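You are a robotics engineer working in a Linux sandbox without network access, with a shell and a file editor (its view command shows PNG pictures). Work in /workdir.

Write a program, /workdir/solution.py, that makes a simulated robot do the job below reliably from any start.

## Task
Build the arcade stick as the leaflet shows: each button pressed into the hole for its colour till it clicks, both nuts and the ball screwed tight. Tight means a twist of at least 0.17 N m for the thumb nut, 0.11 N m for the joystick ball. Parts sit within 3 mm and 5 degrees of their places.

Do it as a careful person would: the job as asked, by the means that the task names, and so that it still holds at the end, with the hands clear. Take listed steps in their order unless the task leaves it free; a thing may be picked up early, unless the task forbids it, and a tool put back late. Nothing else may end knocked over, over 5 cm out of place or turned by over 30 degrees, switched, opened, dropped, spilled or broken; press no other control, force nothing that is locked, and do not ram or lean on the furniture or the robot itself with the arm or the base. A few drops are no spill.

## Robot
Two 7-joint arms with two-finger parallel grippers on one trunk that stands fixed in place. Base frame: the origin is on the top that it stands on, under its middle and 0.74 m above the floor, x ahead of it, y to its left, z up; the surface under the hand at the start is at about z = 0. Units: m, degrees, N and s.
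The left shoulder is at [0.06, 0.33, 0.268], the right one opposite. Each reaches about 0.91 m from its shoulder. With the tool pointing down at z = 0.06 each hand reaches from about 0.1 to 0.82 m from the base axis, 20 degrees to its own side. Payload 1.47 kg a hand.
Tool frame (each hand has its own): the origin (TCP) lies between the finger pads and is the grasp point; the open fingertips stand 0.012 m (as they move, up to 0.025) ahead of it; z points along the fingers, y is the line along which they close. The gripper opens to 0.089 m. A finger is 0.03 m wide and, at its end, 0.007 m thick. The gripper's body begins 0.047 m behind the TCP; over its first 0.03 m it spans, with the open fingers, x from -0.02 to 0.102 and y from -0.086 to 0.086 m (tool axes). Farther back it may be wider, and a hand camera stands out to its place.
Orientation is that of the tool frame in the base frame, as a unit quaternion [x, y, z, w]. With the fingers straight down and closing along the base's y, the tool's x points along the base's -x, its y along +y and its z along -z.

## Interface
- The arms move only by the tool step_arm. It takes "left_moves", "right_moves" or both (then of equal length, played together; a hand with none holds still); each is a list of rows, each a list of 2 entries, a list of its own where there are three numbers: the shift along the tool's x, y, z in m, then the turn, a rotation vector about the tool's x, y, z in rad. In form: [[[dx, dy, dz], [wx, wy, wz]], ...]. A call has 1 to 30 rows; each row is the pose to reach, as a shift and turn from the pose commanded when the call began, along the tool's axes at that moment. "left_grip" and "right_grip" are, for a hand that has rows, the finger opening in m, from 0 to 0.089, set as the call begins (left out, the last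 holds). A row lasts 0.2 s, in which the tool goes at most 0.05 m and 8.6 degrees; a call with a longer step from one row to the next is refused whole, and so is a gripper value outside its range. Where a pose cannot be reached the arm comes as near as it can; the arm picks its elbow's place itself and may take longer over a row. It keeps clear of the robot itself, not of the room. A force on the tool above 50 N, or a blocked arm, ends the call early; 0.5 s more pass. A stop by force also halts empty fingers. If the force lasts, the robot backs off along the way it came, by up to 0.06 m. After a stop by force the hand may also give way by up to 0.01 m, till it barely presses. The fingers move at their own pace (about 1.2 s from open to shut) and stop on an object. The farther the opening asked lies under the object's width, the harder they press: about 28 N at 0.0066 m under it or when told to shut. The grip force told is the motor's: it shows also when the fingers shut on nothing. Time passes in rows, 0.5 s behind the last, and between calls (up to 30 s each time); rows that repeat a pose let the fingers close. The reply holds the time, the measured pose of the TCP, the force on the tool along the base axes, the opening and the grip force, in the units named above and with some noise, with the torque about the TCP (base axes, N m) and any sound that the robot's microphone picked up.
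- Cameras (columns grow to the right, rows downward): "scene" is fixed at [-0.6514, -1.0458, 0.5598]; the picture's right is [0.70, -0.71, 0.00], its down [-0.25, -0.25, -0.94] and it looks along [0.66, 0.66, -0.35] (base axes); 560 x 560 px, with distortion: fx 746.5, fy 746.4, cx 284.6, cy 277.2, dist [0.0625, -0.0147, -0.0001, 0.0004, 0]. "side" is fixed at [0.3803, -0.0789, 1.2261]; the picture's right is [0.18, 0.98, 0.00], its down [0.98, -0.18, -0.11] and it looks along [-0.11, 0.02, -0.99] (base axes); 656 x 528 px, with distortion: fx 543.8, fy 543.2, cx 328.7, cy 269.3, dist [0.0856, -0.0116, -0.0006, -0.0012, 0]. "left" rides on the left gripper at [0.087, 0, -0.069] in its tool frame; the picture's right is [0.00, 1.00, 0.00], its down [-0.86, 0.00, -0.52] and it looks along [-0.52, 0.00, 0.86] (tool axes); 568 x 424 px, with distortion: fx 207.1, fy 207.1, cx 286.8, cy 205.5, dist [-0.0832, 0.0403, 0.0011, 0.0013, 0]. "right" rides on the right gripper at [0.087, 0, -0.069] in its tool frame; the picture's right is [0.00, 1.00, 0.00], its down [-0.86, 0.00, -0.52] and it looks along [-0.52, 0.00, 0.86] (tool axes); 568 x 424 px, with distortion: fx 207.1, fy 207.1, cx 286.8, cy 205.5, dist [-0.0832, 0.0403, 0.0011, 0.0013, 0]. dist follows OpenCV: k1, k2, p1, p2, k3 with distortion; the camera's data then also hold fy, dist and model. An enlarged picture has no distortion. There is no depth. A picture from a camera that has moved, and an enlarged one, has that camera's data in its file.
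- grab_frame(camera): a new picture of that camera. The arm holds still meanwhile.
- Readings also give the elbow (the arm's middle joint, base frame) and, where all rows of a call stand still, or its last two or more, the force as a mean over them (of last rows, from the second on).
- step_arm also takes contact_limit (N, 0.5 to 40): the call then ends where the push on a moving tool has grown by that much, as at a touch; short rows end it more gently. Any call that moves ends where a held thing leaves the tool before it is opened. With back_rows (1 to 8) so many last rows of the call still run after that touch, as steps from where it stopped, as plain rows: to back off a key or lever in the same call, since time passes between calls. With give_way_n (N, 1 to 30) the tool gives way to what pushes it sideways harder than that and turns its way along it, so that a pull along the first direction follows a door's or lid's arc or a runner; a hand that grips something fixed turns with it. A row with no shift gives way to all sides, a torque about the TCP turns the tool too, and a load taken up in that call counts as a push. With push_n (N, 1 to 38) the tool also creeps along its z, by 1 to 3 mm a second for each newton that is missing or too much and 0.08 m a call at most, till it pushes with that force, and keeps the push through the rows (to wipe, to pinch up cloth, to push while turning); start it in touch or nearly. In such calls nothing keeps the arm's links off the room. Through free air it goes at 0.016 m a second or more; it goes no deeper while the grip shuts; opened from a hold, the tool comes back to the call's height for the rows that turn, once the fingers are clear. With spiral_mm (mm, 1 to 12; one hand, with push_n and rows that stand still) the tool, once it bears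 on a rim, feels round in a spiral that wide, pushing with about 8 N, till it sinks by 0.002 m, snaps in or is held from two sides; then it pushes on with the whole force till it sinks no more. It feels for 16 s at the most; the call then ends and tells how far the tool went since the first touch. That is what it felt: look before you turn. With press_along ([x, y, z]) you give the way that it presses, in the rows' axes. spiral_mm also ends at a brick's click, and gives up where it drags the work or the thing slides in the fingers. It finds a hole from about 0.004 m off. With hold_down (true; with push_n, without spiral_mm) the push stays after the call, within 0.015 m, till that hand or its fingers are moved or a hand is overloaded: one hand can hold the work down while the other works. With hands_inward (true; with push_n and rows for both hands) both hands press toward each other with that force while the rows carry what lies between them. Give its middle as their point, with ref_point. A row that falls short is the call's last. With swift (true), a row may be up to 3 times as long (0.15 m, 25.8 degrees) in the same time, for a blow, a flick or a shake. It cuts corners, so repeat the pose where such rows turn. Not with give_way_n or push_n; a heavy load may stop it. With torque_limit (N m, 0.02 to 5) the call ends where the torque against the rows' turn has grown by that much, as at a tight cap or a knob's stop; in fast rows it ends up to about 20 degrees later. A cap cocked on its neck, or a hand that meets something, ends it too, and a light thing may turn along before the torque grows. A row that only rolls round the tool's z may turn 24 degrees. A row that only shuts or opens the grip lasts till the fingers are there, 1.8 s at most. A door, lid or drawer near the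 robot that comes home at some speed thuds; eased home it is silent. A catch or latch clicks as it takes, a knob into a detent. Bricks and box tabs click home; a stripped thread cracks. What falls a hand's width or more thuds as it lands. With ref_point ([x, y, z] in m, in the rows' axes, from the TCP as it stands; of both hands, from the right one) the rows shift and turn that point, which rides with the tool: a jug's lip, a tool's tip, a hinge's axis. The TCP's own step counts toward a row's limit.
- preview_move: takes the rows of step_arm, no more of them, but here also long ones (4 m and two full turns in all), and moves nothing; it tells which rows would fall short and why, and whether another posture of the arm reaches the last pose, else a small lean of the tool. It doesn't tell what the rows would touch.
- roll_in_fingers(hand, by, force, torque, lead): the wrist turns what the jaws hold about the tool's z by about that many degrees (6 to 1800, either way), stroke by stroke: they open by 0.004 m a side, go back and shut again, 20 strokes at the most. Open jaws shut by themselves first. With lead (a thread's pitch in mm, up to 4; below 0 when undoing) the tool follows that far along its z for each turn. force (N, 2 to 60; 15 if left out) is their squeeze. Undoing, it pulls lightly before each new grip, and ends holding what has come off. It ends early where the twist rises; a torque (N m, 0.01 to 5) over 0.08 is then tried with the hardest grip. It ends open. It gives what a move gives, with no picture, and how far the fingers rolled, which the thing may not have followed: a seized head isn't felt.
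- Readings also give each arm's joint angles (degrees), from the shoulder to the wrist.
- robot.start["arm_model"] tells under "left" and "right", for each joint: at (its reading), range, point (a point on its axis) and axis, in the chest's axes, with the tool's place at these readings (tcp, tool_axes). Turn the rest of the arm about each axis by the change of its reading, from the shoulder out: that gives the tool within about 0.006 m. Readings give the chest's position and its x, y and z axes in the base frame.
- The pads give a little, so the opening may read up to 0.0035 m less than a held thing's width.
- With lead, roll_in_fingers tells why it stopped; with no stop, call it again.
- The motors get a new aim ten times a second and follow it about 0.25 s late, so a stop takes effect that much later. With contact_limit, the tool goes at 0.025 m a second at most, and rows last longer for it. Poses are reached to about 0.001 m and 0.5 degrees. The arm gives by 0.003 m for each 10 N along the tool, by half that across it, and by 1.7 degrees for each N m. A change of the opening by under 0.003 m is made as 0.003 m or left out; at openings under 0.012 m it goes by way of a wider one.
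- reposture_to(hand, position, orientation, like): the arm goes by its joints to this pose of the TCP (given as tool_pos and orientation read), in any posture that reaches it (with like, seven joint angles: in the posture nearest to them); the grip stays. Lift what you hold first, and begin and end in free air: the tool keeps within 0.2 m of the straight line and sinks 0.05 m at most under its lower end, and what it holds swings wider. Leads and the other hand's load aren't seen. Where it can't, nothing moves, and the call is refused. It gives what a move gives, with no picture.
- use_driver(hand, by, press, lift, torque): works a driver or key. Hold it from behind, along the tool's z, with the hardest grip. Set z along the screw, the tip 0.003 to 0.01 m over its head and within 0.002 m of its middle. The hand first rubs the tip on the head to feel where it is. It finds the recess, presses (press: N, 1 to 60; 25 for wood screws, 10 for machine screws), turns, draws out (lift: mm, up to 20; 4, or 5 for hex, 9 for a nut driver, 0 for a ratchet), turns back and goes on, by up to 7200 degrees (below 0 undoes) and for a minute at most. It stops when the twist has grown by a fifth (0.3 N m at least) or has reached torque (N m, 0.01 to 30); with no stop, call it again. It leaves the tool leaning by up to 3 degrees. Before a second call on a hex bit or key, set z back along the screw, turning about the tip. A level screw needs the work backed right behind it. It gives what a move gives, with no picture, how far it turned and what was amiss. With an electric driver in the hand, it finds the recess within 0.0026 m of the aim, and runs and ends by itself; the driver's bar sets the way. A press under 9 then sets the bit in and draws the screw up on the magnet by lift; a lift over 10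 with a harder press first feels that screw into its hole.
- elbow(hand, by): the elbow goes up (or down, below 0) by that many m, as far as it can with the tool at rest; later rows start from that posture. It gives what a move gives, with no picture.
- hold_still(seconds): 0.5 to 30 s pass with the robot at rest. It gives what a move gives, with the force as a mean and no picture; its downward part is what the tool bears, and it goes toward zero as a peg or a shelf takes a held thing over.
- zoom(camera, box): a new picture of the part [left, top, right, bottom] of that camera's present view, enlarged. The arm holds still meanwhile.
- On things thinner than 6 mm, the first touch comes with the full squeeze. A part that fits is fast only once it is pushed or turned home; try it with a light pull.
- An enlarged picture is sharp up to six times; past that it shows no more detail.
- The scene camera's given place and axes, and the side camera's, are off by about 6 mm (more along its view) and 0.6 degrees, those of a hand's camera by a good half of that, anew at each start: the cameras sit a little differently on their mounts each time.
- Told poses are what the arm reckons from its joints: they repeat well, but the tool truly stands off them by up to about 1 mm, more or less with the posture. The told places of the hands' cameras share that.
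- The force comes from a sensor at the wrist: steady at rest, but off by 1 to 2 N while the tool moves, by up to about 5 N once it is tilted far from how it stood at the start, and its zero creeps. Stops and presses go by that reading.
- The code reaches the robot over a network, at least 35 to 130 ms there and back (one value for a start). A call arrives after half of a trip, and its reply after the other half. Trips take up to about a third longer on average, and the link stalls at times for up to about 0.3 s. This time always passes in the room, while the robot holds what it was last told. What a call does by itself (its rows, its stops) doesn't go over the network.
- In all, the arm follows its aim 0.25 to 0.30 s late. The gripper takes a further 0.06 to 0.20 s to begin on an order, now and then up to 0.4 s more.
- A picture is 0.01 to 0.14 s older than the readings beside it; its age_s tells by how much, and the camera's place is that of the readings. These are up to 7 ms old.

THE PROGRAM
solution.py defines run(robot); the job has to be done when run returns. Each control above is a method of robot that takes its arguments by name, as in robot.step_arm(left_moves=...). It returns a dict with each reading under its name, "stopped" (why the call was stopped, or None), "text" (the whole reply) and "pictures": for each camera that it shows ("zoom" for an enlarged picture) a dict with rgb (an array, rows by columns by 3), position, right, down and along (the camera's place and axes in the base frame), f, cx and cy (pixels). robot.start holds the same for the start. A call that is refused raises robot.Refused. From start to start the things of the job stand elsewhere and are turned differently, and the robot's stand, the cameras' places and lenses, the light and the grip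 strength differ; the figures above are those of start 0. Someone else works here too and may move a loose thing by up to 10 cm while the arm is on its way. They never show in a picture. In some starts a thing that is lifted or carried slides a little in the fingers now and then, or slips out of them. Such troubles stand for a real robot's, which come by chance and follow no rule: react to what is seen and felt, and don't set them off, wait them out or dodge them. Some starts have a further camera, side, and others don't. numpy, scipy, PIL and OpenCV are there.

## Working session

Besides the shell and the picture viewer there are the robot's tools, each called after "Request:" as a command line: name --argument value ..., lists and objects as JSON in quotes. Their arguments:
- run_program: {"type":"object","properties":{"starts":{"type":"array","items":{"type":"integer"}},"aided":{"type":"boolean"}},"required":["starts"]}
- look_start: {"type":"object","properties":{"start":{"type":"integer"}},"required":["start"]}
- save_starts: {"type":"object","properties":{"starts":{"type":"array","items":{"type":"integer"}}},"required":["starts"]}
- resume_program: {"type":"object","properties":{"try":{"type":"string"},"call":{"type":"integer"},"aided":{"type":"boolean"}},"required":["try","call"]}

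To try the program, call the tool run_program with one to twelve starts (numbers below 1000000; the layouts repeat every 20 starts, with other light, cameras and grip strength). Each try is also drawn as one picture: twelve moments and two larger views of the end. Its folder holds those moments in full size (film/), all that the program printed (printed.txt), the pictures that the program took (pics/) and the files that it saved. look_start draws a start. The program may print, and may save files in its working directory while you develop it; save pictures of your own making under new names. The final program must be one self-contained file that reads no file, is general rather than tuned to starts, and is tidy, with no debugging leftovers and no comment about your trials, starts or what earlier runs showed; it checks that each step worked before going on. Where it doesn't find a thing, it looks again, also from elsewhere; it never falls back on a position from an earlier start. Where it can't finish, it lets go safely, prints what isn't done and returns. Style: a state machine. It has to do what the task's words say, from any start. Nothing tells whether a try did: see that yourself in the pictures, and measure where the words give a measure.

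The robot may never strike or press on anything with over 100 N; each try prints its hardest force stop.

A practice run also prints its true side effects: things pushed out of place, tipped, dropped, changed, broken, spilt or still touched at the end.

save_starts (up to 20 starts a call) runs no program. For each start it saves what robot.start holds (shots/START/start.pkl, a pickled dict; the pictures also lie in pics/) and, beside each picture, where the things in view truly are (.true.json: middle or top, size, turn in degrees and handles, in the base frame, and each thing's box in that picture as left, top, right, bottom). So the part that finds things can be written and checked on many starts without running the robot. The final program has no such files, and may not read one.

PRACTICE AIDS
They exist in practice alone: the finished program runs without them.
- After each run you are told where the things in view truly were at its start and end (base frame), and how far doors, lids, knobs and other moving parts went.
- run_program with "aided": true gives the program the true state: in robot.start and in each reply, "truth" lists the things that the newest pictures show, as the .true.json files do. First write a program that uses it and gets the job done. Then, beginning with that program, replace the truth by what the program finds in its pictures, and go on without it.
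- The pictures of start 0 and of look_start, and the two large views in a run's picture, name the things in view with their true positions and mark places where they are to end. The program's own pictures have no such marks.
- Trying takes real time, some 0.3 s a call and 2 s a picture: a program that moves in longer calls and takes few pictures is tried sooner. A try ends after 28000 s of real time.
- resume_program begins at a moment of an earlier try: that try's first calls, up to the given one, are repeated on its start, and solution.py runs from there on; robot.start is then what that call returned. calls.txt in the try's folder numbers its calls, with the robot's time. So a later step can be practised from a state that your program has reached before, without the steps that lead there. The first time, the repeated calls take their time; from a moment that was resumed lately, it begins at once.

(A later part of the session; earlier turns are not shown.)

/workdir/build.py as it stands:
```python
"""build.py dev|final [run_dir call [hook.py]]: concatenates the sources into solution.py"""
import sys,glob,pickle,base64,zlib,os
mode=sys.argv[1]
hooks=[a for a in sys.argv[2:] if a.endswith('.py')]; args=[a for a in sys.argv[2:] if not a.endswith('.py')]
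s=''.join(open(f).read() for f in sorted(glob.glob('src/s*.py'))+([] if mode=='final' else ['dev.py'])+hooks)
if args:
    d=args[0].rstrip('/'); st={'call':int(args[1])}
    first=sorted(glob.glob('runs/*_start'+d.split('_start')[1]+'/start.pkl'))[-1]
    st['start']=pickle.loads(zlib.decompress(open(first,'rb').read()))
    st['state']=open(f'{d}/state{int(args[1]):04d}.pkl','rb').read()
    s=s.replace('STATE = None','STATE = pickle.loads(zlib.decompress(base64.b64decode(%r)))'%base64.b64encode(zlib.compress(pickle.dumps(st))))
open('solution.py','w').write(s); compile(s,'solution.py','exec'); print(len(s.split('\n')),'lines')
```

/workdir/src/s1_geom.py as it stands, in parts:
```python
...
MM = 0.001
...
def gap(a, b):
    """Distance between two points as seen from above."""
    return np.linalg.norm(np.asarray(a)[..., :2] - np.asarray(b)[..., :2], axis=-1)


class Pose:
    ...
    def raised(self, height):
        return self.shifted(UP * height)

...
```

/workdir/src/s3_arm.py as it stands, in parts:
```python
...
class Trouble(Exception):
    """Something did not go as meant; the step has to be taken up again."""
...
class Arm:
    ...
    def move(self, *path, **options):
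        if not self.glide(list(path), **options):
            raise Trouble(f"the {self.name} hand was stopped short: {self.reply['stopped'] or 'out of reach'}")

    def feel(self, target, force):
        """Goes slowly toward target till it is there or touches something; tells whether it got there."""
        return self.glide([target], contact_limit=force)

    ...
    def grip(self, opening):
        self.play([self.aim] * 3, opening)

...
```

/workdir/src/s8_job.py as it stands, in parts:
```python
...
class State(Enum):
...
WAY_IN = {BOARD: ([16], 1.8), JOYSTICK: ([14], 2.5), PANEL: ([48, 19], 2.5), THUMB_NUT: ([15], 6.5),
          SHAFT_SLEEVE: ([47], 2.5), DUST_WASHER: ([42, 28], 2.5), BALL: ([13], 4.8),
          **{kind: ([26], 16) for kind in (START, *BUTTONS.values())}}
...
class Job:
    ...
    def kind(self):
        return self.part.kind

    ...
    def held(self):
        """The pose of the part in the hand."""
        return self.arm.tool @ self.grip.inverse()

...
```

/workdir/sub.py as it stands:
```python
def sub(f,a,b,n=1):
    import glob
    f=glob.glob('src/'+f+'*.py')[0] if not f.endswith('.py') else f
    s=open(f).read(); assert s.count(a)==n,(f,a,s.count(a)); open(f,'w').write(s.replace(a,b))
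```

```bash
cd /workdir && grep -n "^==\|^!!\|>>  add" runs/033_start81/log.txt | cut -c1-170 | grep -v "== LOCATE\|== PICK\|== ALIGN\|== INSERT\|== CHOOSE\|== CARRY" | head -70
```

```text
1:== SEARCH after #598 
4:!! TROUBLE search the left hand was stopped short: out of reach
5:== RECOVER after #600 
7:== SEARCH after #600 
11:>>  add purple button [ 65.8 122.7  -0.5] yaw 0.0 tilt 0.0
14:== APPROACH after #604 purple button left cost 2.3 seats True swing 0.0 from [ 65.8 122.7  -0.5] yaw 105.0 tilt 0.0 to [225.9 179.2  29.2] yaw -164.9 tilt 0.0
47:== PRESS after #624 foot [0.8 0.1 0.4]
52:== CHECK after #628 foot [ 1.3 -0.7 -1.3]
58:== APPROACH after #631 orange button right cost 6.5 seats False swing 0.0 from [ 162.8 -249.6   -2.5] yaw -135.0 tilt 0.0 to [ 210. -100.    0.] yaw -149.9 tilt 0.0
84:== SET_DOWN after #649 
88:== SEARCH after #652 
94:>>  add orange button [ 319.1 -166.8   11.1] yaw 99.5 tilt 83.7
96:>>  add orange button [ 209.3 -100.5   -0.9] yaw 0.0 tilt 0.0
100:== APPROACH after #660 orange button left cost 2.7 seats True swing 0.0 from [ 209.3 -100.5   -0.9] yaw 105.0 tilt 0.0 to [225.2 141.1  29.3] yaw 90.1 tilt 0.0
124:!! TROUBLE carry the left hand was stopped short: stopped in row 20 (left hand): the held thing left the tool; the commanded pose is now the measured one
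125:== RECOVER after #676 foot [-13.1 -18.3  34.9]
129:== APPROACH after #678 orange button left cost 7.5 seats False swing 0.0 from [ 319.1 -166.8   11.1] yaw -93.9 tilt 83.7 to [ 250. -100.    0.] yaw 30.1 tilt 0.0
139:>>  add orange button [ 193.9 -145.6   27.2] yaw -60.1 tilt 128.3
158:!! TROUBLE carry the left hand was stopped short: stopped in row 15 (left hand): the held thing left the tool; the commanded pose is now the measured one
159:== RECOVER after #698 foot [ 28.6  21.4 181.2]
163:== APPROACH after #700 orange button left cost 18.2 seats False swing 0.0 from [ 193.9 -145.6   27.2] yaw -86.8 tilt 128.3 to [261.5 -94.9  16.4] yaw -156.2 tilt 90.0
186:== SET_DOWN after #715 
190:== SEARCH after #718 
196:>>  add orange button [262.2 -95.6  12.9] yaw -141.3 tilt 83.2
199:== APPROACH after #724 orange button right cost 8.6 seats False swing 0.0 from [262.2 -95.6  12.9] yaw 23.7 tilt 83.2 to [250. -60.   0.] yaw -29.9 tilt 0.0
210:>>  add orange button [283.3  31.   14.3] yaw -76.8 tilt 83.3
232:== SET_DOWN after #748 
236:== SEARCH after #751 
238:== APPROACH after #751 orange button left cost 7.5 seats False swing 0.0 from [283.3  31.   14.3] yaw 131.2 tilt 83.3 to [250. -80.   0.] yaw 30.1 tilt 0.0
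267:== SET_DOWN after #772 
271:== SEARCH after #775 
283:>>  add orange button [250.  -81.1  -0.1] yaw 0.0 tilt 0.0
285:>>  add orange button [213.9 -71.   -0.1] yaw 0.0 tilt 0.0
290:== APPROACH after #790 orange button left cost 2.7 seats True swing 0.0 from [250.  -81.1  -0.1] yaw 165.0 tilt 0.0 to [225.2 141.1  29.3] yaw 90.1 tilt 0.0
328:== PRESS after #815 foot [ 0.4  0.2 14.9]
331:== CHECK after #817 foot [ 1.3  0.1 -1. ]
337:== APPROACH after #820 white button left cost 5.6 seats True swing 0.0 from [490.4 -24.5  -0.9] yaw 0.0 tilt 0.0 to [218.5 104.3  29.1] yaw 89.9 tilt 0.0
372:== PRESS after #842 foot [ 0.5 -0.3  0.4]
379:== CHECK after #848 foot [ 2.   1.8 -0.8]
385:== APPROACH after #851 sleeve left cost 6.1 seats True swing 0.0 from [493.5  48.9  -2.3] yaw 150.0 tilt 0.0 to [236.8 288.6  44.8] yaw 14.9 tilt 0.0
421:== CHECK after #874 foot [ 0.6 -0.1  1. ]
427:== APPROACH after #877 washer left cost 7.0 seats True swing 0.0 from [ 402.  -178.1   17.8] yaw 135.0 tilt 0.0 to [236.5 288.9  49.8] yaw 14.4 tilt 0.0
461:!! TROUBLE align the left hand was stopped short: stopped in row 2 (left hand): the held thing left the tool; the commanded pose is now the measured one
462:== RECOVER after #899 foot [ 0.2 -1.  40.6]
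465:== SEARCH after #901 
472:>>  add washer [245.9 263.6  50.6] yaw 0.0 tilt 0.0
474:== APPROACH after #907 washer left cost 8.6 seats True swing 0.0 from [245.9 263.6  50.6] yaw -60.0 tilt 0.0 to [236.7 288.8  49.5] yaw 29.3 tilt 0.0
490:!! TROUBLE pick the fingers did not close on the washer as meant
491:== RECOVER after #918 
494:== SEARCH after #920 
502:>>  add washer [228.3 250.3  50.5] yaw 0.0 tilt 0.0
504:== APPROACH after #927 washer left cost 9.0 seats True swing 0.0 from [228.3 250.3  50.5] yaw -90.0 tilt 0.0 to [236.7 288.8  49.5] yaw 29.3 tilt 0.0
521:!! TROUBLE pick the washer does not come up
522:== RECOVER after #939 
525:== SEARCH after #941 
532:>>  add washer [240.4 253.7  50.6] yaw 0.0 tilt 0.0
534:== APPROACH after #947 washer left cost 8.7 seats True swing 0.0 from [240.4 253.7  50.6] yaw 75.0 tilt 0.0 to [236.7 288.8  49.5] yaw 29.3 tilt 0.0
574:!! TROUBLE insert the left hand's push was stopped: stopped in row 3 (left hand): it sank and bears again, or is held from two sides; the commanded pose is now the me
575:== RECOVER after #971 foot [ 0.7  0.1 12.7]
583:!! TROUBLE align the washer doesn't sit in the fingers as it should
584:== RECOVER after #975 foot [ 0.7  0.1 41.8]
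589:!! TROUBLE carry the left hand was stopped short: stopped in row 14 (left hand): the force on the tool passed its limit at 52 N (the readings are from after the stop)
590:== RECOVER after #978 foot [55.7 46.9 53.5]
595:!! TROUBLE carry the left hand was stopped short: stopped in row 3 (left hand): the force on the tool passed its limit at 68 N (the readings are from after the stop);
596:== RECOVER after #981 foot [24.9 68.8 53.5]
604:!! TROUBLE carry the left hand was stopped short: stopped in row 3 (left hand): the force on the tool passed its limit at 78 N (the readings are from after the stop);
605:== RECOVER after #987 foot [-24.8 -69.3  53.4]
610:!! TROUBLE carry the left hand was stopped short: stopped in row 2 (left hand): the force on the tool passed its limit at 50 N (the readings are from after the stop);
611:== RECOVER after #990 foot [-13.   72.7  53.5]
619:!! TROUBLE carry the left hand was stopped short: stopped in row 3 (left hand): the force on the tool passed its limit at 66 N (the readings are from after the stop);
```

View /workdir/runs/033_start81/film.png

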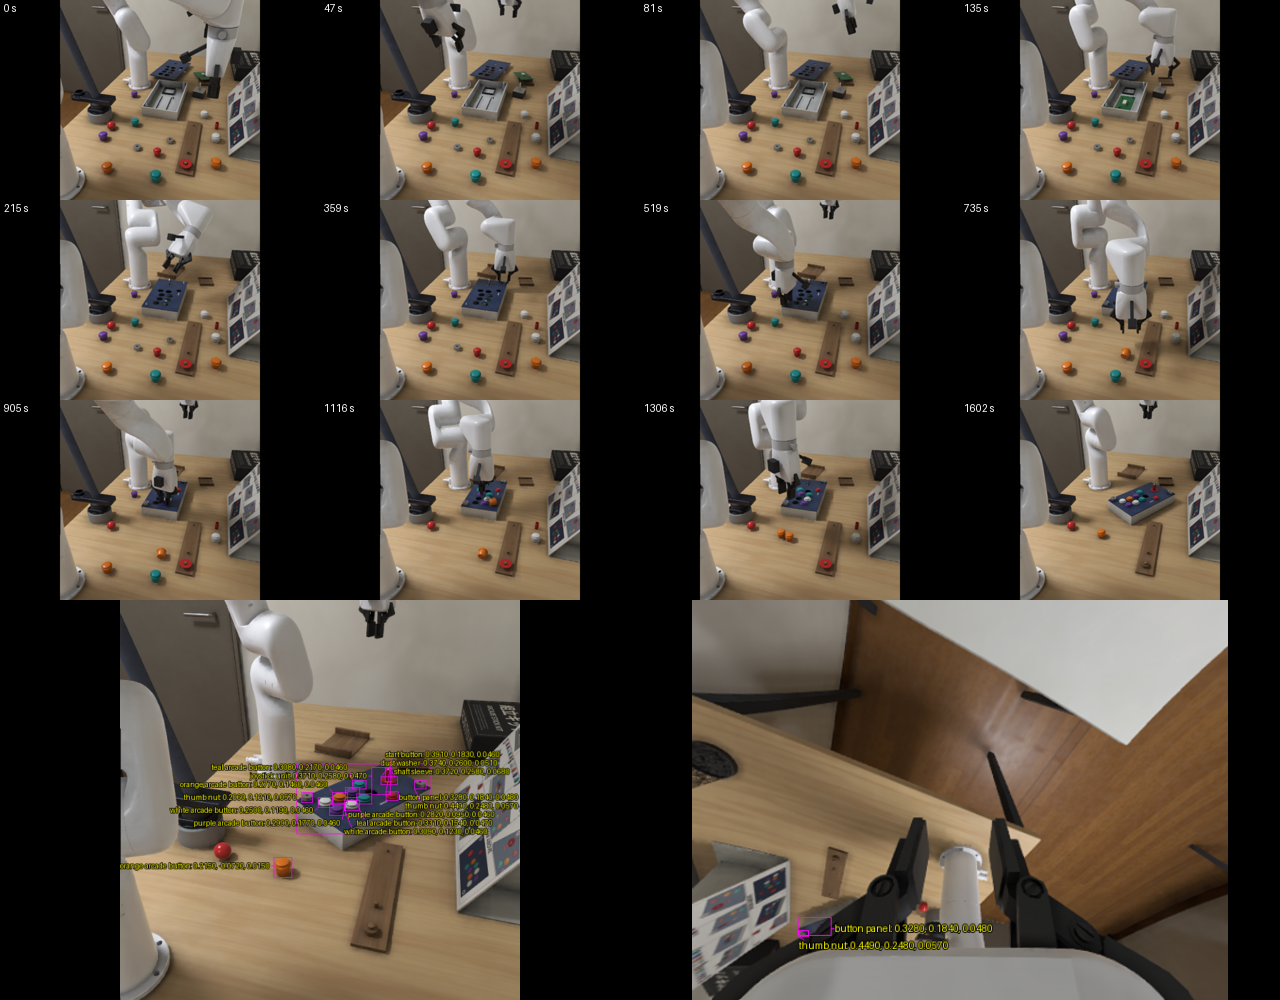

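```bash
cd /workdir && sed -n '452,462p;484,491p;512,522p;546,590p' runs/033_start81/log.txt | cut -c1-200 | grep -v "prev\|zoom\|grab"
```

```text
#895 1457s step l  p 236.3,288.5,114.9 q 24,-64,-15,180,-15,64,-142 F 0,-0,1 w 38.1/28 
== ALIGN after #895 
#896 1458s step l  p 236.3,288.5,114.9 q 24,-64,-15,180,-15,64,-142 F 0,0,0 w 38.1/28 
>>  fit measure_grip washer [235.1 289.1  91.4] yaw 14.3 tilt 0.3 moved [-1.4  0.5 -0. ] sup 0.89 n 66
>>  fit measure_grip washer [235.6 289.2  90.7] yaw 14.3 tilt 1.3 moved [-0.8  0.5 -0.7] sup 0.89 n 66
>>  fit measure_case panel [243.6 203.7  49.5] yaw -90.7 tilt 0.0 moved [ 0.1 -0.  -0.5] sup 0.95 n 91
#899 1460s step l  p 238.4,287.3,113.6 q 24,-62,-15,179,-15,63,-142 F 1,-3,2 w 3.3/25 stopped in row 2 (left hand): the held thing left the tool
!! TROUBLE align the left hand was stopped short: stopped in row 2 (left hand): the held thing left the tool; the commanded pose is now the measured one
== RECOVER after #899 foot [ 0.2 -1.  40.6]
#915 1486s step l lim=8 p 246.8,264.1,108.2 q 78,-20,-48,152,158,-43,-12 F 0,-0,1 w 58.1/0 
>>  fit locate washer [247.  264.1  50.9] yaw -60.0 tilt 0.0 moved [-0.3  0.   0.9] sup 0.96 n 125
== PICK after #916 
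#917 1489s step l lim=6 p 247.2,264.3,74.3 q 83,-12,-56,154,162,-35,-17 F 0,-0,1 w 58.1/0 
#918 1491s step l grip=0.0 p 247.1,263.4,76.6 q 83,-13,-55,154,162,-35,-16 F 0,-0,2 w 0.0/22 stopped in row 3 (left hand): the held thing left the tool
!! TROUBLE pick the fingers did not close on the washer as meant
== RECOVER after #918 
>>  fit locate washer [229.2 249.9  49.9] yaw -90.0 tilt 0.0 moved [ 0.4  1.  -0.7] sup 0.95 n 70
#935 1519s step l lim=8 p 229.5,250.7,108.4 q 84,-23,-46,155,156,-44,-32 F 0,-0,1 w 58.1/0 
>>  fit locate washer [229.3 250.3  50.7] yaw -90.0 tilt 0.0 moved [-0.3  0.   0.9] sup 0.97 n 144
== PICK after #936 
#937 1521s step l lim=6 p 229.3,250.3,74.2 q 88,-16,-53,156,158,-35,-35 F 0,-0,1 w 58.1/0 
#938 1523s step l grip=0.0 p 229.5,250.4,74.5 q 88,-16,-53,156,158,-36,-35 F 0,-1,2 w 37.6/26 
#939 1524s step l lim=12 p 229.4,250.5,81.3 q 87,-18,-51,156,157,-37,-34 F 0,0,1 w 19.6/2 stopped in row 2 (left hand): the held thing left the tool
!! TROUBLE pick the washer does not come up
== RECOVER after #939 
== PICK after #955 
#956 1552s step l lim=6 p 239.8,254.2,74.2 q -45,-15,58,155,-158,-35,69 F 0,0,1 w 58.3/0 
#957 1554s step l grip=0.0 p 240.8,254.6,74.3 q -45,-15,58,154,-158,-36,70 F 0,0,2 w 37.6/28 
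#958 1555s step l lim=12 p 240.8,253.3,81.3 q -44,-16,56,154,-157,-37,68 F 1,-0,0 w 37.6/27 
>>  fit measure_grip washer [240.  254.1  57.7] yaw 75.0 tilt 0.1 moved [ 0.6  0.9 -0.5] sup 0.83 n 60
>>  fit measure_grip washer [240.1 254.5  57.3] yaw 75.0 tilt 0.6 moved [ 0.9  0.9 -0.9] sup 0.85 n 61
== CARRY after #959 
#961 1559s step l  p 236.8,287.1,115.2 q -27,-20,32,154,-165,-44,22 F 0,-0,0 w 37.6/28 
== ALIGN after #961 
#962 1560s step l  p 236.8,287.1,115.2 q -27,-20,32,154,-165,-44,22 F 0,-0,0 w 37.6/28 
>>  fit measure_grip washer [236.3 288.3  91.3] yaw 29.2 tilt 0.1 moved [-0.4  0.3 -0.3] sup 0.85 n 60
>>  fit measure_grip washer [236.7 288.5  90.8] yaw 29.2 tilt 0.8 moved [-0.   0.2 -0.7] sup 0.88 n 63
>>  fit measure_case panel [243.4 204.   49.9] yaw -90.7 tilt 0.0 moved [-0.3 -0.2 -0.1] sup 0.87 n 76
#965 1562s step l  p 236.4,288.4,114.0 q -27,-20,32,154,-165,-43,22 F 0,-0,1 w 37.6/28 
#966 1563s step l  p 236.9,287.7,101.5 q -28,-17,33,155,-166,-40,23 F 0,-0,1 w 37.6/28 
>>  fit measure_grip washer [236.6 288.7  77.6] yaw 29.2 tilt 0.1 moved [ 0.  -0.2  0. ] sup 0.82 n 59
>>  fit measure_grip washer [236.9 288.8  77.2] yaw 29.2 tilt 0.7 moved [ 0.4 -0.3 -0.4] sup 0.81 n 58
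>>  fit measure_case panel [243.4 203.9  49.8] yaw -90.6 tilt 0.0 moved [ 0.1 -0.1 -0.2] sup 0.94 n 75
#969 1564s step l  p 236.3,287.3,99.5 q -28,-17,34,155,-166,-40,23 F 0,-0,1 w 37.6/28 
== INSERT after #969 
#970 1566s step l lim=5 p 236.6,287.5,99.6 q -28,-17,34,155,-166,-40,23 F 0,0,2 w 37.6/28 stopped in row 1 (left hand): TOUCH
#971 1570s step l push_n=8 spiral_mm=2.5 p 237.2,288.4,86.4 q -28,-14,35,156,-166,-37,24 F 0,-0,1 w 14.1/28 the left tool went since the first touch: [0.0004, 0.0004, -0.013] stopped in row 3 (left ha
!! TROUBLE insert the left hand's push was stopped: stopped in row 3 (left hand): it sank and bears again, or is held from two sides; the commanded pose is now the measured one
== RECOVER after #971 foot [ 0.7  0.1 12.7]
#972 1572s step l lim=12 p 237.1,288.4,115.5 q -27,-20,32,154,-165,-44,22 F 0,0,1 w 14.1/28 
== ALIGN after #972 
#973 1573s step l  p 237.2,288.4,115.5 q -27,-20,32,154,-165,-44,22 F 0,0,1 w 14.1/28 
>>  fit measure_grip washer [237.1 289.8  88. ] yaw 29.2 tilt 0.1 moved [ 0.5  0.3 -3.7] sup 0.37 n 13
>>  fit measure_grip washer [236.4 289.6  90. ] yaw 29.2 tilt 5.5 moved [-0.3  0.4 -1.7] sup 0.39 n 13
!! TROUBLE align the washer doesn't sit in the fingers as it should
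== RECOVER after #975 foot [ 0.7  0.1 41.8]
#976 1574s step l lim=12 p 236.9,287.8,126.0 q -27,-21,31,154,-165,-46,21 F 0,0,0 w 14.1/28 
== CARRY after #976 
#978 1578s step l  p 371.8,262.3,77.4 q -113,-27,112,130,-144,-46,58 F -2,0,2 w 13.6/28 stopped in row 14 (left hand): the force on the tool passed its limit at 52 N (the readings are from after the s
!! TROUBLE carry the left hand was stopped short: stopped in row 14 (left hand): the force on the tool passed its limit at 52 N (the readings are from after the stop); the commanded pose is now the me
== RECOVER after #978 foot [55.7 46.9 53.5]
```

```bash
cd /workdir && cat > t1.py <<'EOF'
from sub import sub
sub('s3','''        if reply["stopped"]:
            raise Trouble(f"the {self.name} hand's push was stopped: {reply['stopped']}")
''','''        if reply["stopped"] and "spiral_mm" not in options:
            raise Trouble(f"the {self.name} hand's push was stopped: {reply['stopped']}")
''')
sub('s8','''    @property
    def target(self):''','''    @property
    def holds(self):
        """Whether the fingers are shut on the part, and not on something else."""
        return self.arm.holds and abs(self.arm.width - self.move.grasp.width) < 4 * MM

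    @property
    def target(self):''')
sub('s8','''        self.grip, self.tries = grasp.tool, 0
''','''        self.grip, self.tries, self.detours, grasp.width = grasp.tool, 0, 0, arm.width
''')
sub('s8','''        self.tries = 0  # at the seat, in this grip
''','''        self.tries = self.detours = 0  # in this grip: at the seat, and to another place
''')
sub('s8','''        elif arm.holds:
            return self.retreat()
        else:
            self.last_seen''','''        elif self.holds and self.back_off():
            return self.retreat()
        else:
            self.last_seen''')
sub('s8','''    def retreat(self):
        """With the part still in the hand: tries its seat again, or puts it down for a new grip."""
        arm = self.arm
        at_seat = self.interrupted in (State.INSERT, State.PRESS, State.THREAD)
        arm.feel(arm.aim.raised(max(WAY_IN[self.kind][0][0] * MM - self.height, 0.005) if at_seat else 0.01), 12)
        if at_seat and self.tries < 3:
            return State.ALIGN
''','''    def back_off(self):
        """Lifts the held part clear of its seat; tells whether it came up."""
        over_seat = self.move.seats and gap(self.held.p, self.target.p) < 20 * MM
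        rise = WAY_IN[self.kind][0][0] * MM - self.height if over_seat else 0.0
        return self.arm.feel(self.arm.aim.raised(max(rise, 6 * MM)), 8) and self.holds

    def retreat(self):
        """With the part still in the hand: tries its seat again, or puts it down for a new grip."""
        arm = self.arm
        at_seat = self.interrupted in (State.INSERT, State.PRESS, State.THREAD)
        if at_seat and self.tries < 3:
            return State.ALIGN
        self.detours += 1
        if self.detours > 2:
            self.goal = self.held.raised(-self.held.p[2])
            return State.SET_DOWN
''')
sub('s8','''        if not self.arm.holds:
            raise Trouble(f"the {self.kind.name} has left the fingers")''','''        if not self.holds:
            raise Trouble(f"the {self.kind.name} has left the fingers")''')
sub('s8','''            if not arm.holds or arm.width < firm - 2 * MM:''','''            if not self.holds or arm.width < firm - 2 * MM:''')
EOF
python3 t1.py && python3 build.py dev
```

```text
2453 lines
```

Request:
run_program --starts '[85,86,88,89]'

```text
start 85: the program ran to its end; ended at 1308 s after 754 calls; force stops 0; side effects: none; picture: runs/034_start85/film.png
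truly, at the start (base frame, m): circuit board middle [0.448, 0.174, 0.018], turned 166.0 degrees; joystick unit middle [0.407, 0.025, 0.039], turned 130.0 degrees; button panel middle [0.225, 0.211, 0.026], turned -100.0 degrees; shaft sleeve middle [0.503, -0.367, 0.015], turned -168.0 degrees; dust washer middle [0.404, -0.475, 0.019], turned -90.0 degrees; thumb nut middle [0.156, -0.484, 0.007], turned 28.0 degrees; thumb nut middle [0.484, -0.001, 0.007], turned -60.0 degrees; orange arcade button middle [0.445, -0.131, 0.015], turned 175.0 degrees; teal arcade button middle [0.375, -0.195, 0.015], turned -122.0 degrees; white arcade button middle [0.275, -0.311, 0.015], turned 132.0 degrees; purple arcade button middle [0.234, -0.59, 0.015], turned 36.0 degrees; teal arcade button middle [0.13, -0.239, 0.015], turned 89.0 degrees; purple arcade button middle [0.469, -0.296, 0.015], turned 174.0 degrees; orange arcade button middle [0.19, -0.375, 0.015], turned 162.0 degrees; white arcade button middle [-0.009, -0.427, 0.015], turned 128.0 degrees; start button middle [0.4, -0.071, 0.015], turned 77.0 degrees
truly, at the end (base frame, m): circuit board middle [0.244, -0.142, 0.018], turned -91.0 degrees; joystick unit middle [0.238, -0.018, 0.047], turned -91.0 degrees; button panel middle [0.245, -0.103, 0.048], turned -91.0 degrees; shaft sleeve middle [0.503, -0.367, 0.015], turned -168.0 degrees; dust washer middle [0.404, -0.475, 0.019], turned -90.0 degrees; thumb nut middle [0.181, -0.224, 0.057], turned 54.0 degrees; thumb nut middle [0.308, 0.019, 0.056], turned 78.0 degrees; orange arcade button middle [0.25, -0.088, 0.046], turned 128.0 degrees; teal arcade button middle [0.264, -0.126, 0.046], turned -18.0 degrees; white arcade button middle [0.264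, -0.164, 0.046], turned -109.0 degrees; purple arcade button middle [0.257, -0.202, 0.046], turned 154.0 degrees; teal arcade button middle [0.13, -0.239, 0.015], turned 89.0 degrees; purple arcade button middle [0.469, -0.296, 0.015], turned 174.0 degrees; orange arcade button middle [0.19, -0.375, 0.015], turned 162.0 degrees; white arcade button middle [-0.009, -0.427, 0.015], turned 128.0 degrees; start button middle [0.297, -0.068, 0.046], turned 61.0 degrees
INSERT: the joystick stands 8.6 mm over its seat
INSERT: the joystick stands 7.8 mm over its seat
INSERT: the joystick stands 9.2 mm over its seat
LOCATE: the joystick is not where it was
CARRY: the right hand was stopped short: stopped in row 20 (right hand): the held thing left the tool; the commanded pose is now the measured one
LOCATE: the teal button is not where it was
APPROACH: the right arm finds no way to its place
LOCATE: the teal button is not where it was
APPROACH: the left arm finds no way to its place
PICK: the fingers met something on their way to the teal button
LOCATE: the teal button is not where it was
APPROACH: the right arm finds no way to its place
APPROACH: the right arm finds no way to its place
APPROACH: the left arm finds no way to its place
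LOCATE: the right hand was stopped short: stopped in row 3 (right hand): the force on the tool changed by as much as was asked; the commanded pose now lies on the row's line, as far along as the tool got
LOCATE: the teal button is not where it was
Not done: teal button, purple button, orange button, white button, sleeve, washer, ball
calls 754 time 1308s cpu 175s hues ['orange', 'teal', 'grey', 'purple', 'teal', 'purple', 'orange', 'grey']

start 86: the program ran to its end; ended at 1485 s after 871 calls; force stops 0; side effects: none; picture: runs/034_start86/film.png
truly, at the start (base frame, m): circuit board middle [0.405, 0.496, 0.019], turned 113.0 degrees; joystick unit middle [0.447, 0.241, 0.039], turned -99.0 degrees; button panel middle [0.166, 0.554, 0.026], turned -89.0 degrees; shaft sleeve middle [0.228, 0.007, 0.015], turned -9.0 degrees; dust washer middle [0.404, -0.175, 0.019], turned -90.0 degrees; thumb nut middle [0.136, -0.143, 0.007], turned -86.0 degrees; thumb nut middle [0.51, 0.165, 0.007], turned 27.0 degrees; orange arcade button middle [0.474, -0.048, 0.015], turned 28.0 degrees; teal arcade button middle [0.064, 0.234, 0.015], turned 150.0 degrees; white arcade button middle [0.162, -0.013, 0.015], turned 15.0 degrees; purple arcade button middle [0.307, -0.192, 0.015], turned -62.0 degrees; teal arcade button middle [0.212, -0.102, 0.015], turned 46.0 degrees; purple arcade button middle [0.058, -0.064, 0.015], turned 86.0 degrees; orange arcade button middle [0.339, -0.02, 0.015], turned 105.0 degrees; white arcade button middle [0.477, 0.101, 0.015], turned 113.0 degrees; start button middle [0.232, -0.174, 0.015], turned 81.0 degrees
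truly, at the end (base frame, m): circuit board middle [0.235, 0.168, 0.018], turned -90.0 degrees; joystick unit middle [0.228, 0.293, 0.047], turned 90.0 degrees; button panel middle [0.234, 0.207, 0.048], turned -90.0 degrees; shaft sleeve middle [0.227, 0.293, 0.06], turned -83.0 degrees; dust washer middle [0.227, 0.293, 0.051], turned -179.0 degrees; thumb nut middle [0.298, 0.33, 0.057], turned 74.0 degrees; thumb nut middle [0.172, 0.087, 0.057], turned -168.0 degrees; orange arcade button middle [0.214, 0.146, 0.046], turned -32.0 degrees; teal arcade button middle [0.2, 0.223, 0.046], turned 45.0 degrees; white arcade button middle [0.254, 0.146, 0.046], turned 30.0 degrees; purple arcade button middle [0.248, 0.108, 0.046], turned -18.0 degrees; teal arcade button middle [0.254, 0.184, 0.046], turned 90.0 degrees; purple arcade button middle [0.214, 0.184, 0.046], turned 146.0 degrees; orange arcade button middle [0.24, 0.222, 0.046], turned 135.0 degrees; white arcade button middle [0.208, 0.109, 0.046], turned 98.0 degrees; start button middle [0.287, 0.242, 0.046], turned 14.0 degrees
APPROACH: the left arm finds no way to its place
CARRY: the left hand was stopped short: stopped in row 14 (left hand): the held thing left the tool; the commanded pose is now the measured one
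PICK: the fingers met something on their way to the start button
CARRY: the left hand was stopped short: stopped in row 5 (left hand): the arm was blocked; the commanded pose is now the measured one
CARRY: the left hand was stopped short: stopped in row 2 (left hand): the arm was blocked (hand on something outside); the commanded pose is now the measured one
CARRY: the left hand was stopped short: stopped in row 3 (left hand): the arm was blocked (hand on something outside); the commanded pose is now the measured one
The arcade stick is built.
calls 871 time 1484s cpu 158s hues ['orange', 'teal', 'grey', 'purple', 'teal', 'purple', 'orange', 'grey']

start 88: the program ran to its end; ended at 733 s after 469 calls; force stops 0; side effects: none; picture: runs/034_start88/film.png
truly, at the start (base frame, m): circuit board middle [0.521, 0.458, 0.019], turned -77.0 degrees; joystick unit middle [0.482, 0.231, 0.039], turned -74.0 degrees; button panel middle [0.277, 0.496, 0.026], turned -115.0 degrees; shaft sleeve middle [0.351, -0.023, 0.015], turned 168.0 degrees; dust washer middle [0.439, -0.174, 0.019], turned -90.0 degrees; thumb nut middle [0.282, -0.048, 0.007], turned -34.0 degrees; thumb nut middle [0.564, 0.105, 0.007], turned 69.0 degrees; orange arcade button middle [0.252, -0.113, 0.015], turned -6.0 degrees; teal arcade button middle [0.324, -0.118, 0.015], turned 102.0 degrees; white arcade button middle [0.444, -0.267, 0.015], turned 34.0 degrees; purple arcade button middle [0.594, -0.201, 0.015], turned -82.0 degrees; teal arcade button middle [0.19, -0.273, 0.015], turned -78.0 degrees; purple arcade button middle [0.096, -0.176, 0.015], turned 24.0 degrees; orange arcade button middle [0.251, -0.297, 0.015], turned 30.0 degrees; white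 arcade button middle [0.121, 0.129, 0.015], turned 91.0 degrees; start button middle [0.527, 0.003, 0.015], turned -178.0 degrees
truly, at the end (base frame, m): circuit board middle [0.294, 0.113, 0.018], turned -86.0 degrees; joystick unit middle [0.278, 0.237, 0.047], turned -87.0 degrees; button panel middle [0.291, 0.152, 0.048], turned -87.0 degrees; shaft sleeve middle [0.351, -0.023, 0.015], turned 168.0 degrees; dust washer middle [0.439, -0.174, 0.019], turned -90.0 degrees; thumb nut middle [0.389, 0.271, 0.007], turned 84.0 degrees; thumb nut middle [0.346, 0.278, 0.062], turned -127.0 degrees; orange arcade button middle [0.252, -0.113, 0.015], turned -6.0 degrees; teal arcade button middle [0.324, -0.118, 0.015], turned 102.0 degrees; white arcade button middle [0.444, -0.267, 0.015], turned 34.0 degrees; purple arcade button middle [0.594, -0.201, 0.015], turned -82.0 degrees; teal arcade button middle [0.19, -0.273, 0.015], turned -78.0 degrees; purple arcade button middle [0.096, -0.176, 0.015], turned 24.0 degrees; orange arcade button middle [0.251, -0.297, 0.015], turned 30.0 degrees; white arcade button middle [0.121, 0.129, 0.015], turned 91.0 degrees; start button middle [0.527, 0.003, 0.015], turned -178.0 degrees
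INSERT: the joystick stands 9.3 mm over its seat
INSERT: the joystick stands 12.5 mm over its seat
INSERT: the thumb nut stands 7.2 mm over its seat
LOCATE: the left hand was stopped short: stopped in row 2 (left hand): the force on the tool changed by as much as was asked; the commanded pose now lies on the row's line, as far along as the tool got
INSERT: the thumb nut stands 8.3 mm over its seat
THREAD: the thumb nut is not on its thread
INSERT: the thumb nut stands 6.8 mm over its seat
INSERT: the thumb nut stands 7.8 mm over its seat
PICK: the thumb nut does not come up
PICK: the thumb nut does not come up
PICK: the thumb nut does not come up
PICK: the thumb nut does not come up
LOCATE: the thumb nut is not where it was
Not done: thumb nut, thumb nut, start button, orange button, teal button, white button, purple button, teal button, purple button, orange button, white button, sleeve, washer, ball
calls 469 time 733s cpu 227s hues ['orange', 'teal', 'grey', 'purple', 'teal', 'purple', 'orange', 'grey']

start 89: the program ran to its end; ended at 1692 s after 1012 calls; force stops 0; side effects: none; picture: runs/034_start89/film.png
truly, at the start (base frame, m): circuit board middle [0.503, 0.007, 0.019], turned 26.0 degrees; joystick unit middle [0.439, -0.192, 0.039], turned 86.0 degrees; button panel middle [0.232, 0.09, 0.026], turned -110.0 degrees; shaft sleeve middle [0.375, -0.697, 0.015], turned 13.0 degrees; dust washer middle [0.431, -0.589, 0.019], turned -96.0 degrees; thumb nut middle [0.351, -0.427, 0.007], turned 148.0 degrees; thumb nut middle [0.336, -0.527, 0.007], turned 140.0 degrees; orange arcade button middle [0.143, -0.425, 0.015], turned -104.0 degrees; teal arcade button middle [0.158, -0.108, 0.015], turned -177.0 degrees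; white arcade button middle [0.081, -0.516, 0.015], turned 47.0 degrees; purple arcade button middle [0.229, -0.437, 0.015], turned 85.0 degrees; teal arcade button middle [0.033, -0.436, 0.015], turned 81.0 degrees; purple arcade button middle [0.135, -0.251, 0.015], turned 162.0 degrees; orange arcade button middle [0.529, -0.585, 0.015], turned 39.0 degrees; white arcade button middle [0.443, -0.692, 0.015], turned -110.0 degrees; start button middle [0.425, -0.272, 0.015], turned -11.0 degrees
truly, at the end (base frame, m): circuit board middle [0.284, -0.295, 0.018], turned -90.0 degrees; joystick unit middle [0.277, -0.169, 0.047], turned -179.0 degrees; button panel middle [0.284, -0.254, 0.048], turned -90.0 degrees; shaft sleeve middle [0.276, -0.169, 0.06], turned 88.0 degrees; dust washer middle [0.277, -0.169, 0.051], turned -38.0 degrees; thumb nut middle [0.222, -0.376, 0.057], turned -84.0 degrees; thumb nut middle [0.347, -0.133, 0.057], turned -107.0 degrees; orange arcade button middle [0.264, -0.315, 0.046], turned 60.0 degrees; teal arcade button middle [0.304, -0.277, 0.046], turned 123.0 degrees; white arcade button middle [0.258, -0.353, 0.046], turned 166.0 degrees; purple arcade button middle [0.298, -0.353, 0.046], turned -136.0 degrees; teal arcade button middle [0.249, -0.239, 0.046], turned 153.0 degrees; purple arcade button middle [0.264, -0.277, 0.046], turned 96.0 degrees; orange arcade button middle [0.289, -0.239, 0.046], turned 83.0 degrees; white arcade button middle [0.304, -0.315, 0.046], turned 25.0 degrees; start button middle [0.336, -0.22, 0.046], turned 33.0 degrees
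CARRY: the right hand was stopped short: stopped in row 9 (right hand): the held thing left the tool; the commanded pose is now the measured one
LOCATE: the purple button is not where it was
APPROACH: the right arm finds no way to its place
APPROACH: the left arm finds no way to its place
APPROACH: the right arm finds no way to its place
APPROACH: the left arm finds no way to its place
PICK: the fingers met something on their way to the purple button
PICK: the purple button doesn't sit in the fingers as it should
CARRY: the right hand was stopped short: stopped in row 13 (right hand): the held thing left the tool; the commanded pose is now the measured one
The arcade stick is built.
calls 1012 time 1692s cpu 229s hues ['orange', 'teal', 'grey', 'purple', 'teal', 'purple', 'orange', 'grey']
```

```bash
cd /workdir && cat lg.sh; n=$(grep -n "APPROACH.*joystick" runs/034_start85/log.txt | head -1 | cut -d: -f1); sed -n "$n,+78p" runs/034_start85/log.txt | cut -c1-170 | grep -v "prev\|zoom\|grab"
```

```text
#!/bin/bash
# lg.sh run from to : log between call numbers, without picture lines
awk -v a=$2 -v b=$3 '/^#[0-9]+/{n=substr($1,2)+0} n>=a && n<=b' runs/$1/log.txt | grep -v -E "^#[0-9]+ prev [lr]$" | awk '/^#[0-9]+ (grab|zoom) [lr]$/{printf "%s%s ", $1, substr($2,1,1); next} {print}' | cut -c1-${4:-200}
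== APPROACH after #112 joystick right cost 0.3 seats True swing 0.0 from [408.9  21.2  -2.1] yaw -140.6 tilt 0.0 to [240.3 -14.7   8.9] yaw -89.6 tilt 0.0
#114 144s step l  p 217.9,-58.9,200.2 q 39,-9,28,130,5,58,64 F 0,0,0 w 44.0/0 
#115 147s repo l  p 439.3,349.2,330.1 q -2,-19,-0,120,-0,80,0 F 0,0,0 w 44.0/0 
#116 149s step r grip=0.074 p 220.6,-673.7,329.8 q -67,-19,2,120,0,80,-0 F -0,0,0 w 74.0/0 
#117 152s repo r  p 355.5,-32.2,200.2 q 42,-8,3,130,1,58,5 F 1,0,-0 w 74.0/0 
#119 155s step r  p 408.7,21.1,129.5 q 42,12,3,120,-1,49,6 F 0,0,0 w 74.0/0 
== LOCATE after #119 
>>  fit locate joystick [406.9  24.   -1.2] yaw -140.6 tilt 0.0 moved [-0.2 -3.4  0.9] sup 0.88 n 94
#124 161s step r lim=8 p 407.1,23.6,75.7 q 42,17,4,122,-1,41,7 F 0,0,0 w 74.0/0 
>>  fit locate joystick [407.   24.1  -0.9] yaw -140.5 tilt 0.0 moved [-0.1 -0.1  0.3] sup 0.82 n 175
== PICK after #125 
#126 163s step r lim=6 p 407.1,24.2,41.4 q 45,22,1,123,-0,36,6 F 1,0,1 w 74.0/0 
#127 165s step r grip=0.0 p 407.1,24.3,41.6 q 45,22,1,123,-0,36,6 F 1,0,1 w 54.1/28 
#128 166s step r lim=12 p 406.9,23.5,53.2 q 44,20,1,123,-0,37,6 F 1,-0,-1 w 54.1/27 
>>  fit measure_grip joystick [407.2  23.   11.8] yaw -141.0 tilt 0.4 moved [0.1 0.7 0.6] sup 0.83 n 83
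== CARRY after #129 
#131 171s step r  p 239.8,-14.6,64.1 q 50,-2,10,151,2,32,-32 F 1,0,-1 w 54.1/27 
== ALIGN after #131 
#132 172s step r  p 239.9,-14.6,64.2 q 50,-2,10,151,2,32,-32 F 0,0,-1 w 54.1/27 
>>  fit measure_grip joystick [239.9 -14.7  22.8] yaw -89.7 tilt 0.4 moved [ 0.3 -0.3 -0. ] sup 0.82 n 84
>>  fit measure_case case [248.6 -99.9   0.1] yaw -90.5 tilt 0.0 moved [ 0.2 -0.2  0.1] sup 0.90 n 111
#135 174s step r  p 240.7,-15.1,61.8 q 50,-2,10,151,1,31,-31 F 0,1,-1 w 54.1/27 
== INSERT after #135 
#136 175s step r lim=5 p 241.2,-14.6,58.2 q 50,-1,10,151,1,30,-31 F 1,0,-1 w 54.1/28 stopped in row 1 (right hand): TOUCH
!! TROUBLE insert the joystick stands 8.6 mm over its seat
== RECOVER after #136 foot [0.  0.2 8.6]
#137 176s step r lim=8 p 240.8,-14.9,64.0 q 50,-2,10,151,1,31,-31 F 0,0,-1 w 54.1/28 
== ALIGN after #137 
#138 177s step r  p 241.0,-14.8,63.3 q 50,-2,10,151,1,30,-31 F 0,-0,-1 w 54.1/28 
>>  fit measure_grip joystick [241.7 -14.5  21.6] yaw -90.7 tilt 0.4 moved [-0.2  0.3 -0.2] sup 0.81 n 83
>>  fit measure_case case [248.7 -99.6  -0.1] yaw -90.5 tilt 0.0 moved [-0.3  0.  -0.1] sup 0.88 n 108
#141 178s step r  p 241.0,-14.9,60.8 q 50,-2,10,151,2,30,-32 F 0,0,-1 w 54.1/28 
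== INSERT after #141 
#142 180s step r lim=5 p 241.2,-15.1,57.4 q 50,-1,10,151,2,29,-32 F 0,1,-1 w 54.1/28 stopped in row 1 (right hand): TOUCH
!! TROUBLE insert the joystick stands 7.8 mm over its seat
== RECOVER after #142 foot [0.1 0.2 7.8]
#143 181s step r lim=8 p 240.3,-14.7,63.6 q 50,-2,10,151,2,31,-32 F 0,0,-1 w 54.1/27 
== ALIGN after #143 
#144 182s step r  p 240.2,-14.6,64.1 q 50,-2,11,151,1,31,-30 F 0,0,-2 w 54.1/28 
>>  fit measure_grip joystick [240.7 -14.6  22.8] yaw -90.7 tilt 0.2 moved [-0.1 -0.2  0.4] sup 0.80 n 82
>>  fit measure_case case [248.7 -99.6   0.1] yaw -90.5 tilt 0.0 moved [-0.1  0.1  0.1] sup 0.88 n 108
#147 183s step r  p 240.2,-14.8,61.7 q 50,-2,11,151,1,31,-30 F 0,0,-1 w 54.1/27 
== INSERT after #147 
#148 184s step r lim=5 p 240.8,-14.2,58.6 q 49,-1,11,151,1,30,-30 F 0,0,-2 w 54.1/28 stopped in row 1 (right hand): TOUCH
!! TROUBLE insert the joystick stands 9.2 mm over its seat
== RECOVER after #148 foot [-0.4 -0.1  9.2]
#149 186s step r lim=8 p 240.9,-14.5,64.6 q 49,-2,11,150,1,32,-30 F 0,0,-1 w 54.1/27 
== CARRY after #149 
#151 191s step r  p 409.3,59.4,55.1 q 42,24,6,116,-3,40,-40 F 1,-0,-1 w 54.1/27 
== SET_DOWN after #151 
#152 192s step r lim=4 p 409.9,60.5,47.4 q 42,25,6,116,-3,39,-39 F -1,-0,1 w 54.1/28 stopped in row 1 (right hand): TOUCH
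#153 194s step r grip=0.0661 p 409.5,59.5,47.4 q 42,25,6,116,-3,39,-40 F 0,0,-0 w 66.5/0 
#154 195s step r  p 409.5,60.0,127.2 q 42,17,7,113,-2,50,-40 F 1,0,0 w 66.5/0 
== SEARCH after #154 
#156 198s step r  p 340.1,-18.0,199.8 q 40,-8,8,130,2,57,-43 F 0,0,0 w 66.5/0 
#157 200s repo r  p 407.3,57.4,200.1 q 46,11,2,108,-1,61,1 F 0,0,-0 w 66.5/0 
>>  add joystick [409.5  58.9  -1.2] yaw -0.9 tilt 0.0
== CHOOSE after #161 
```

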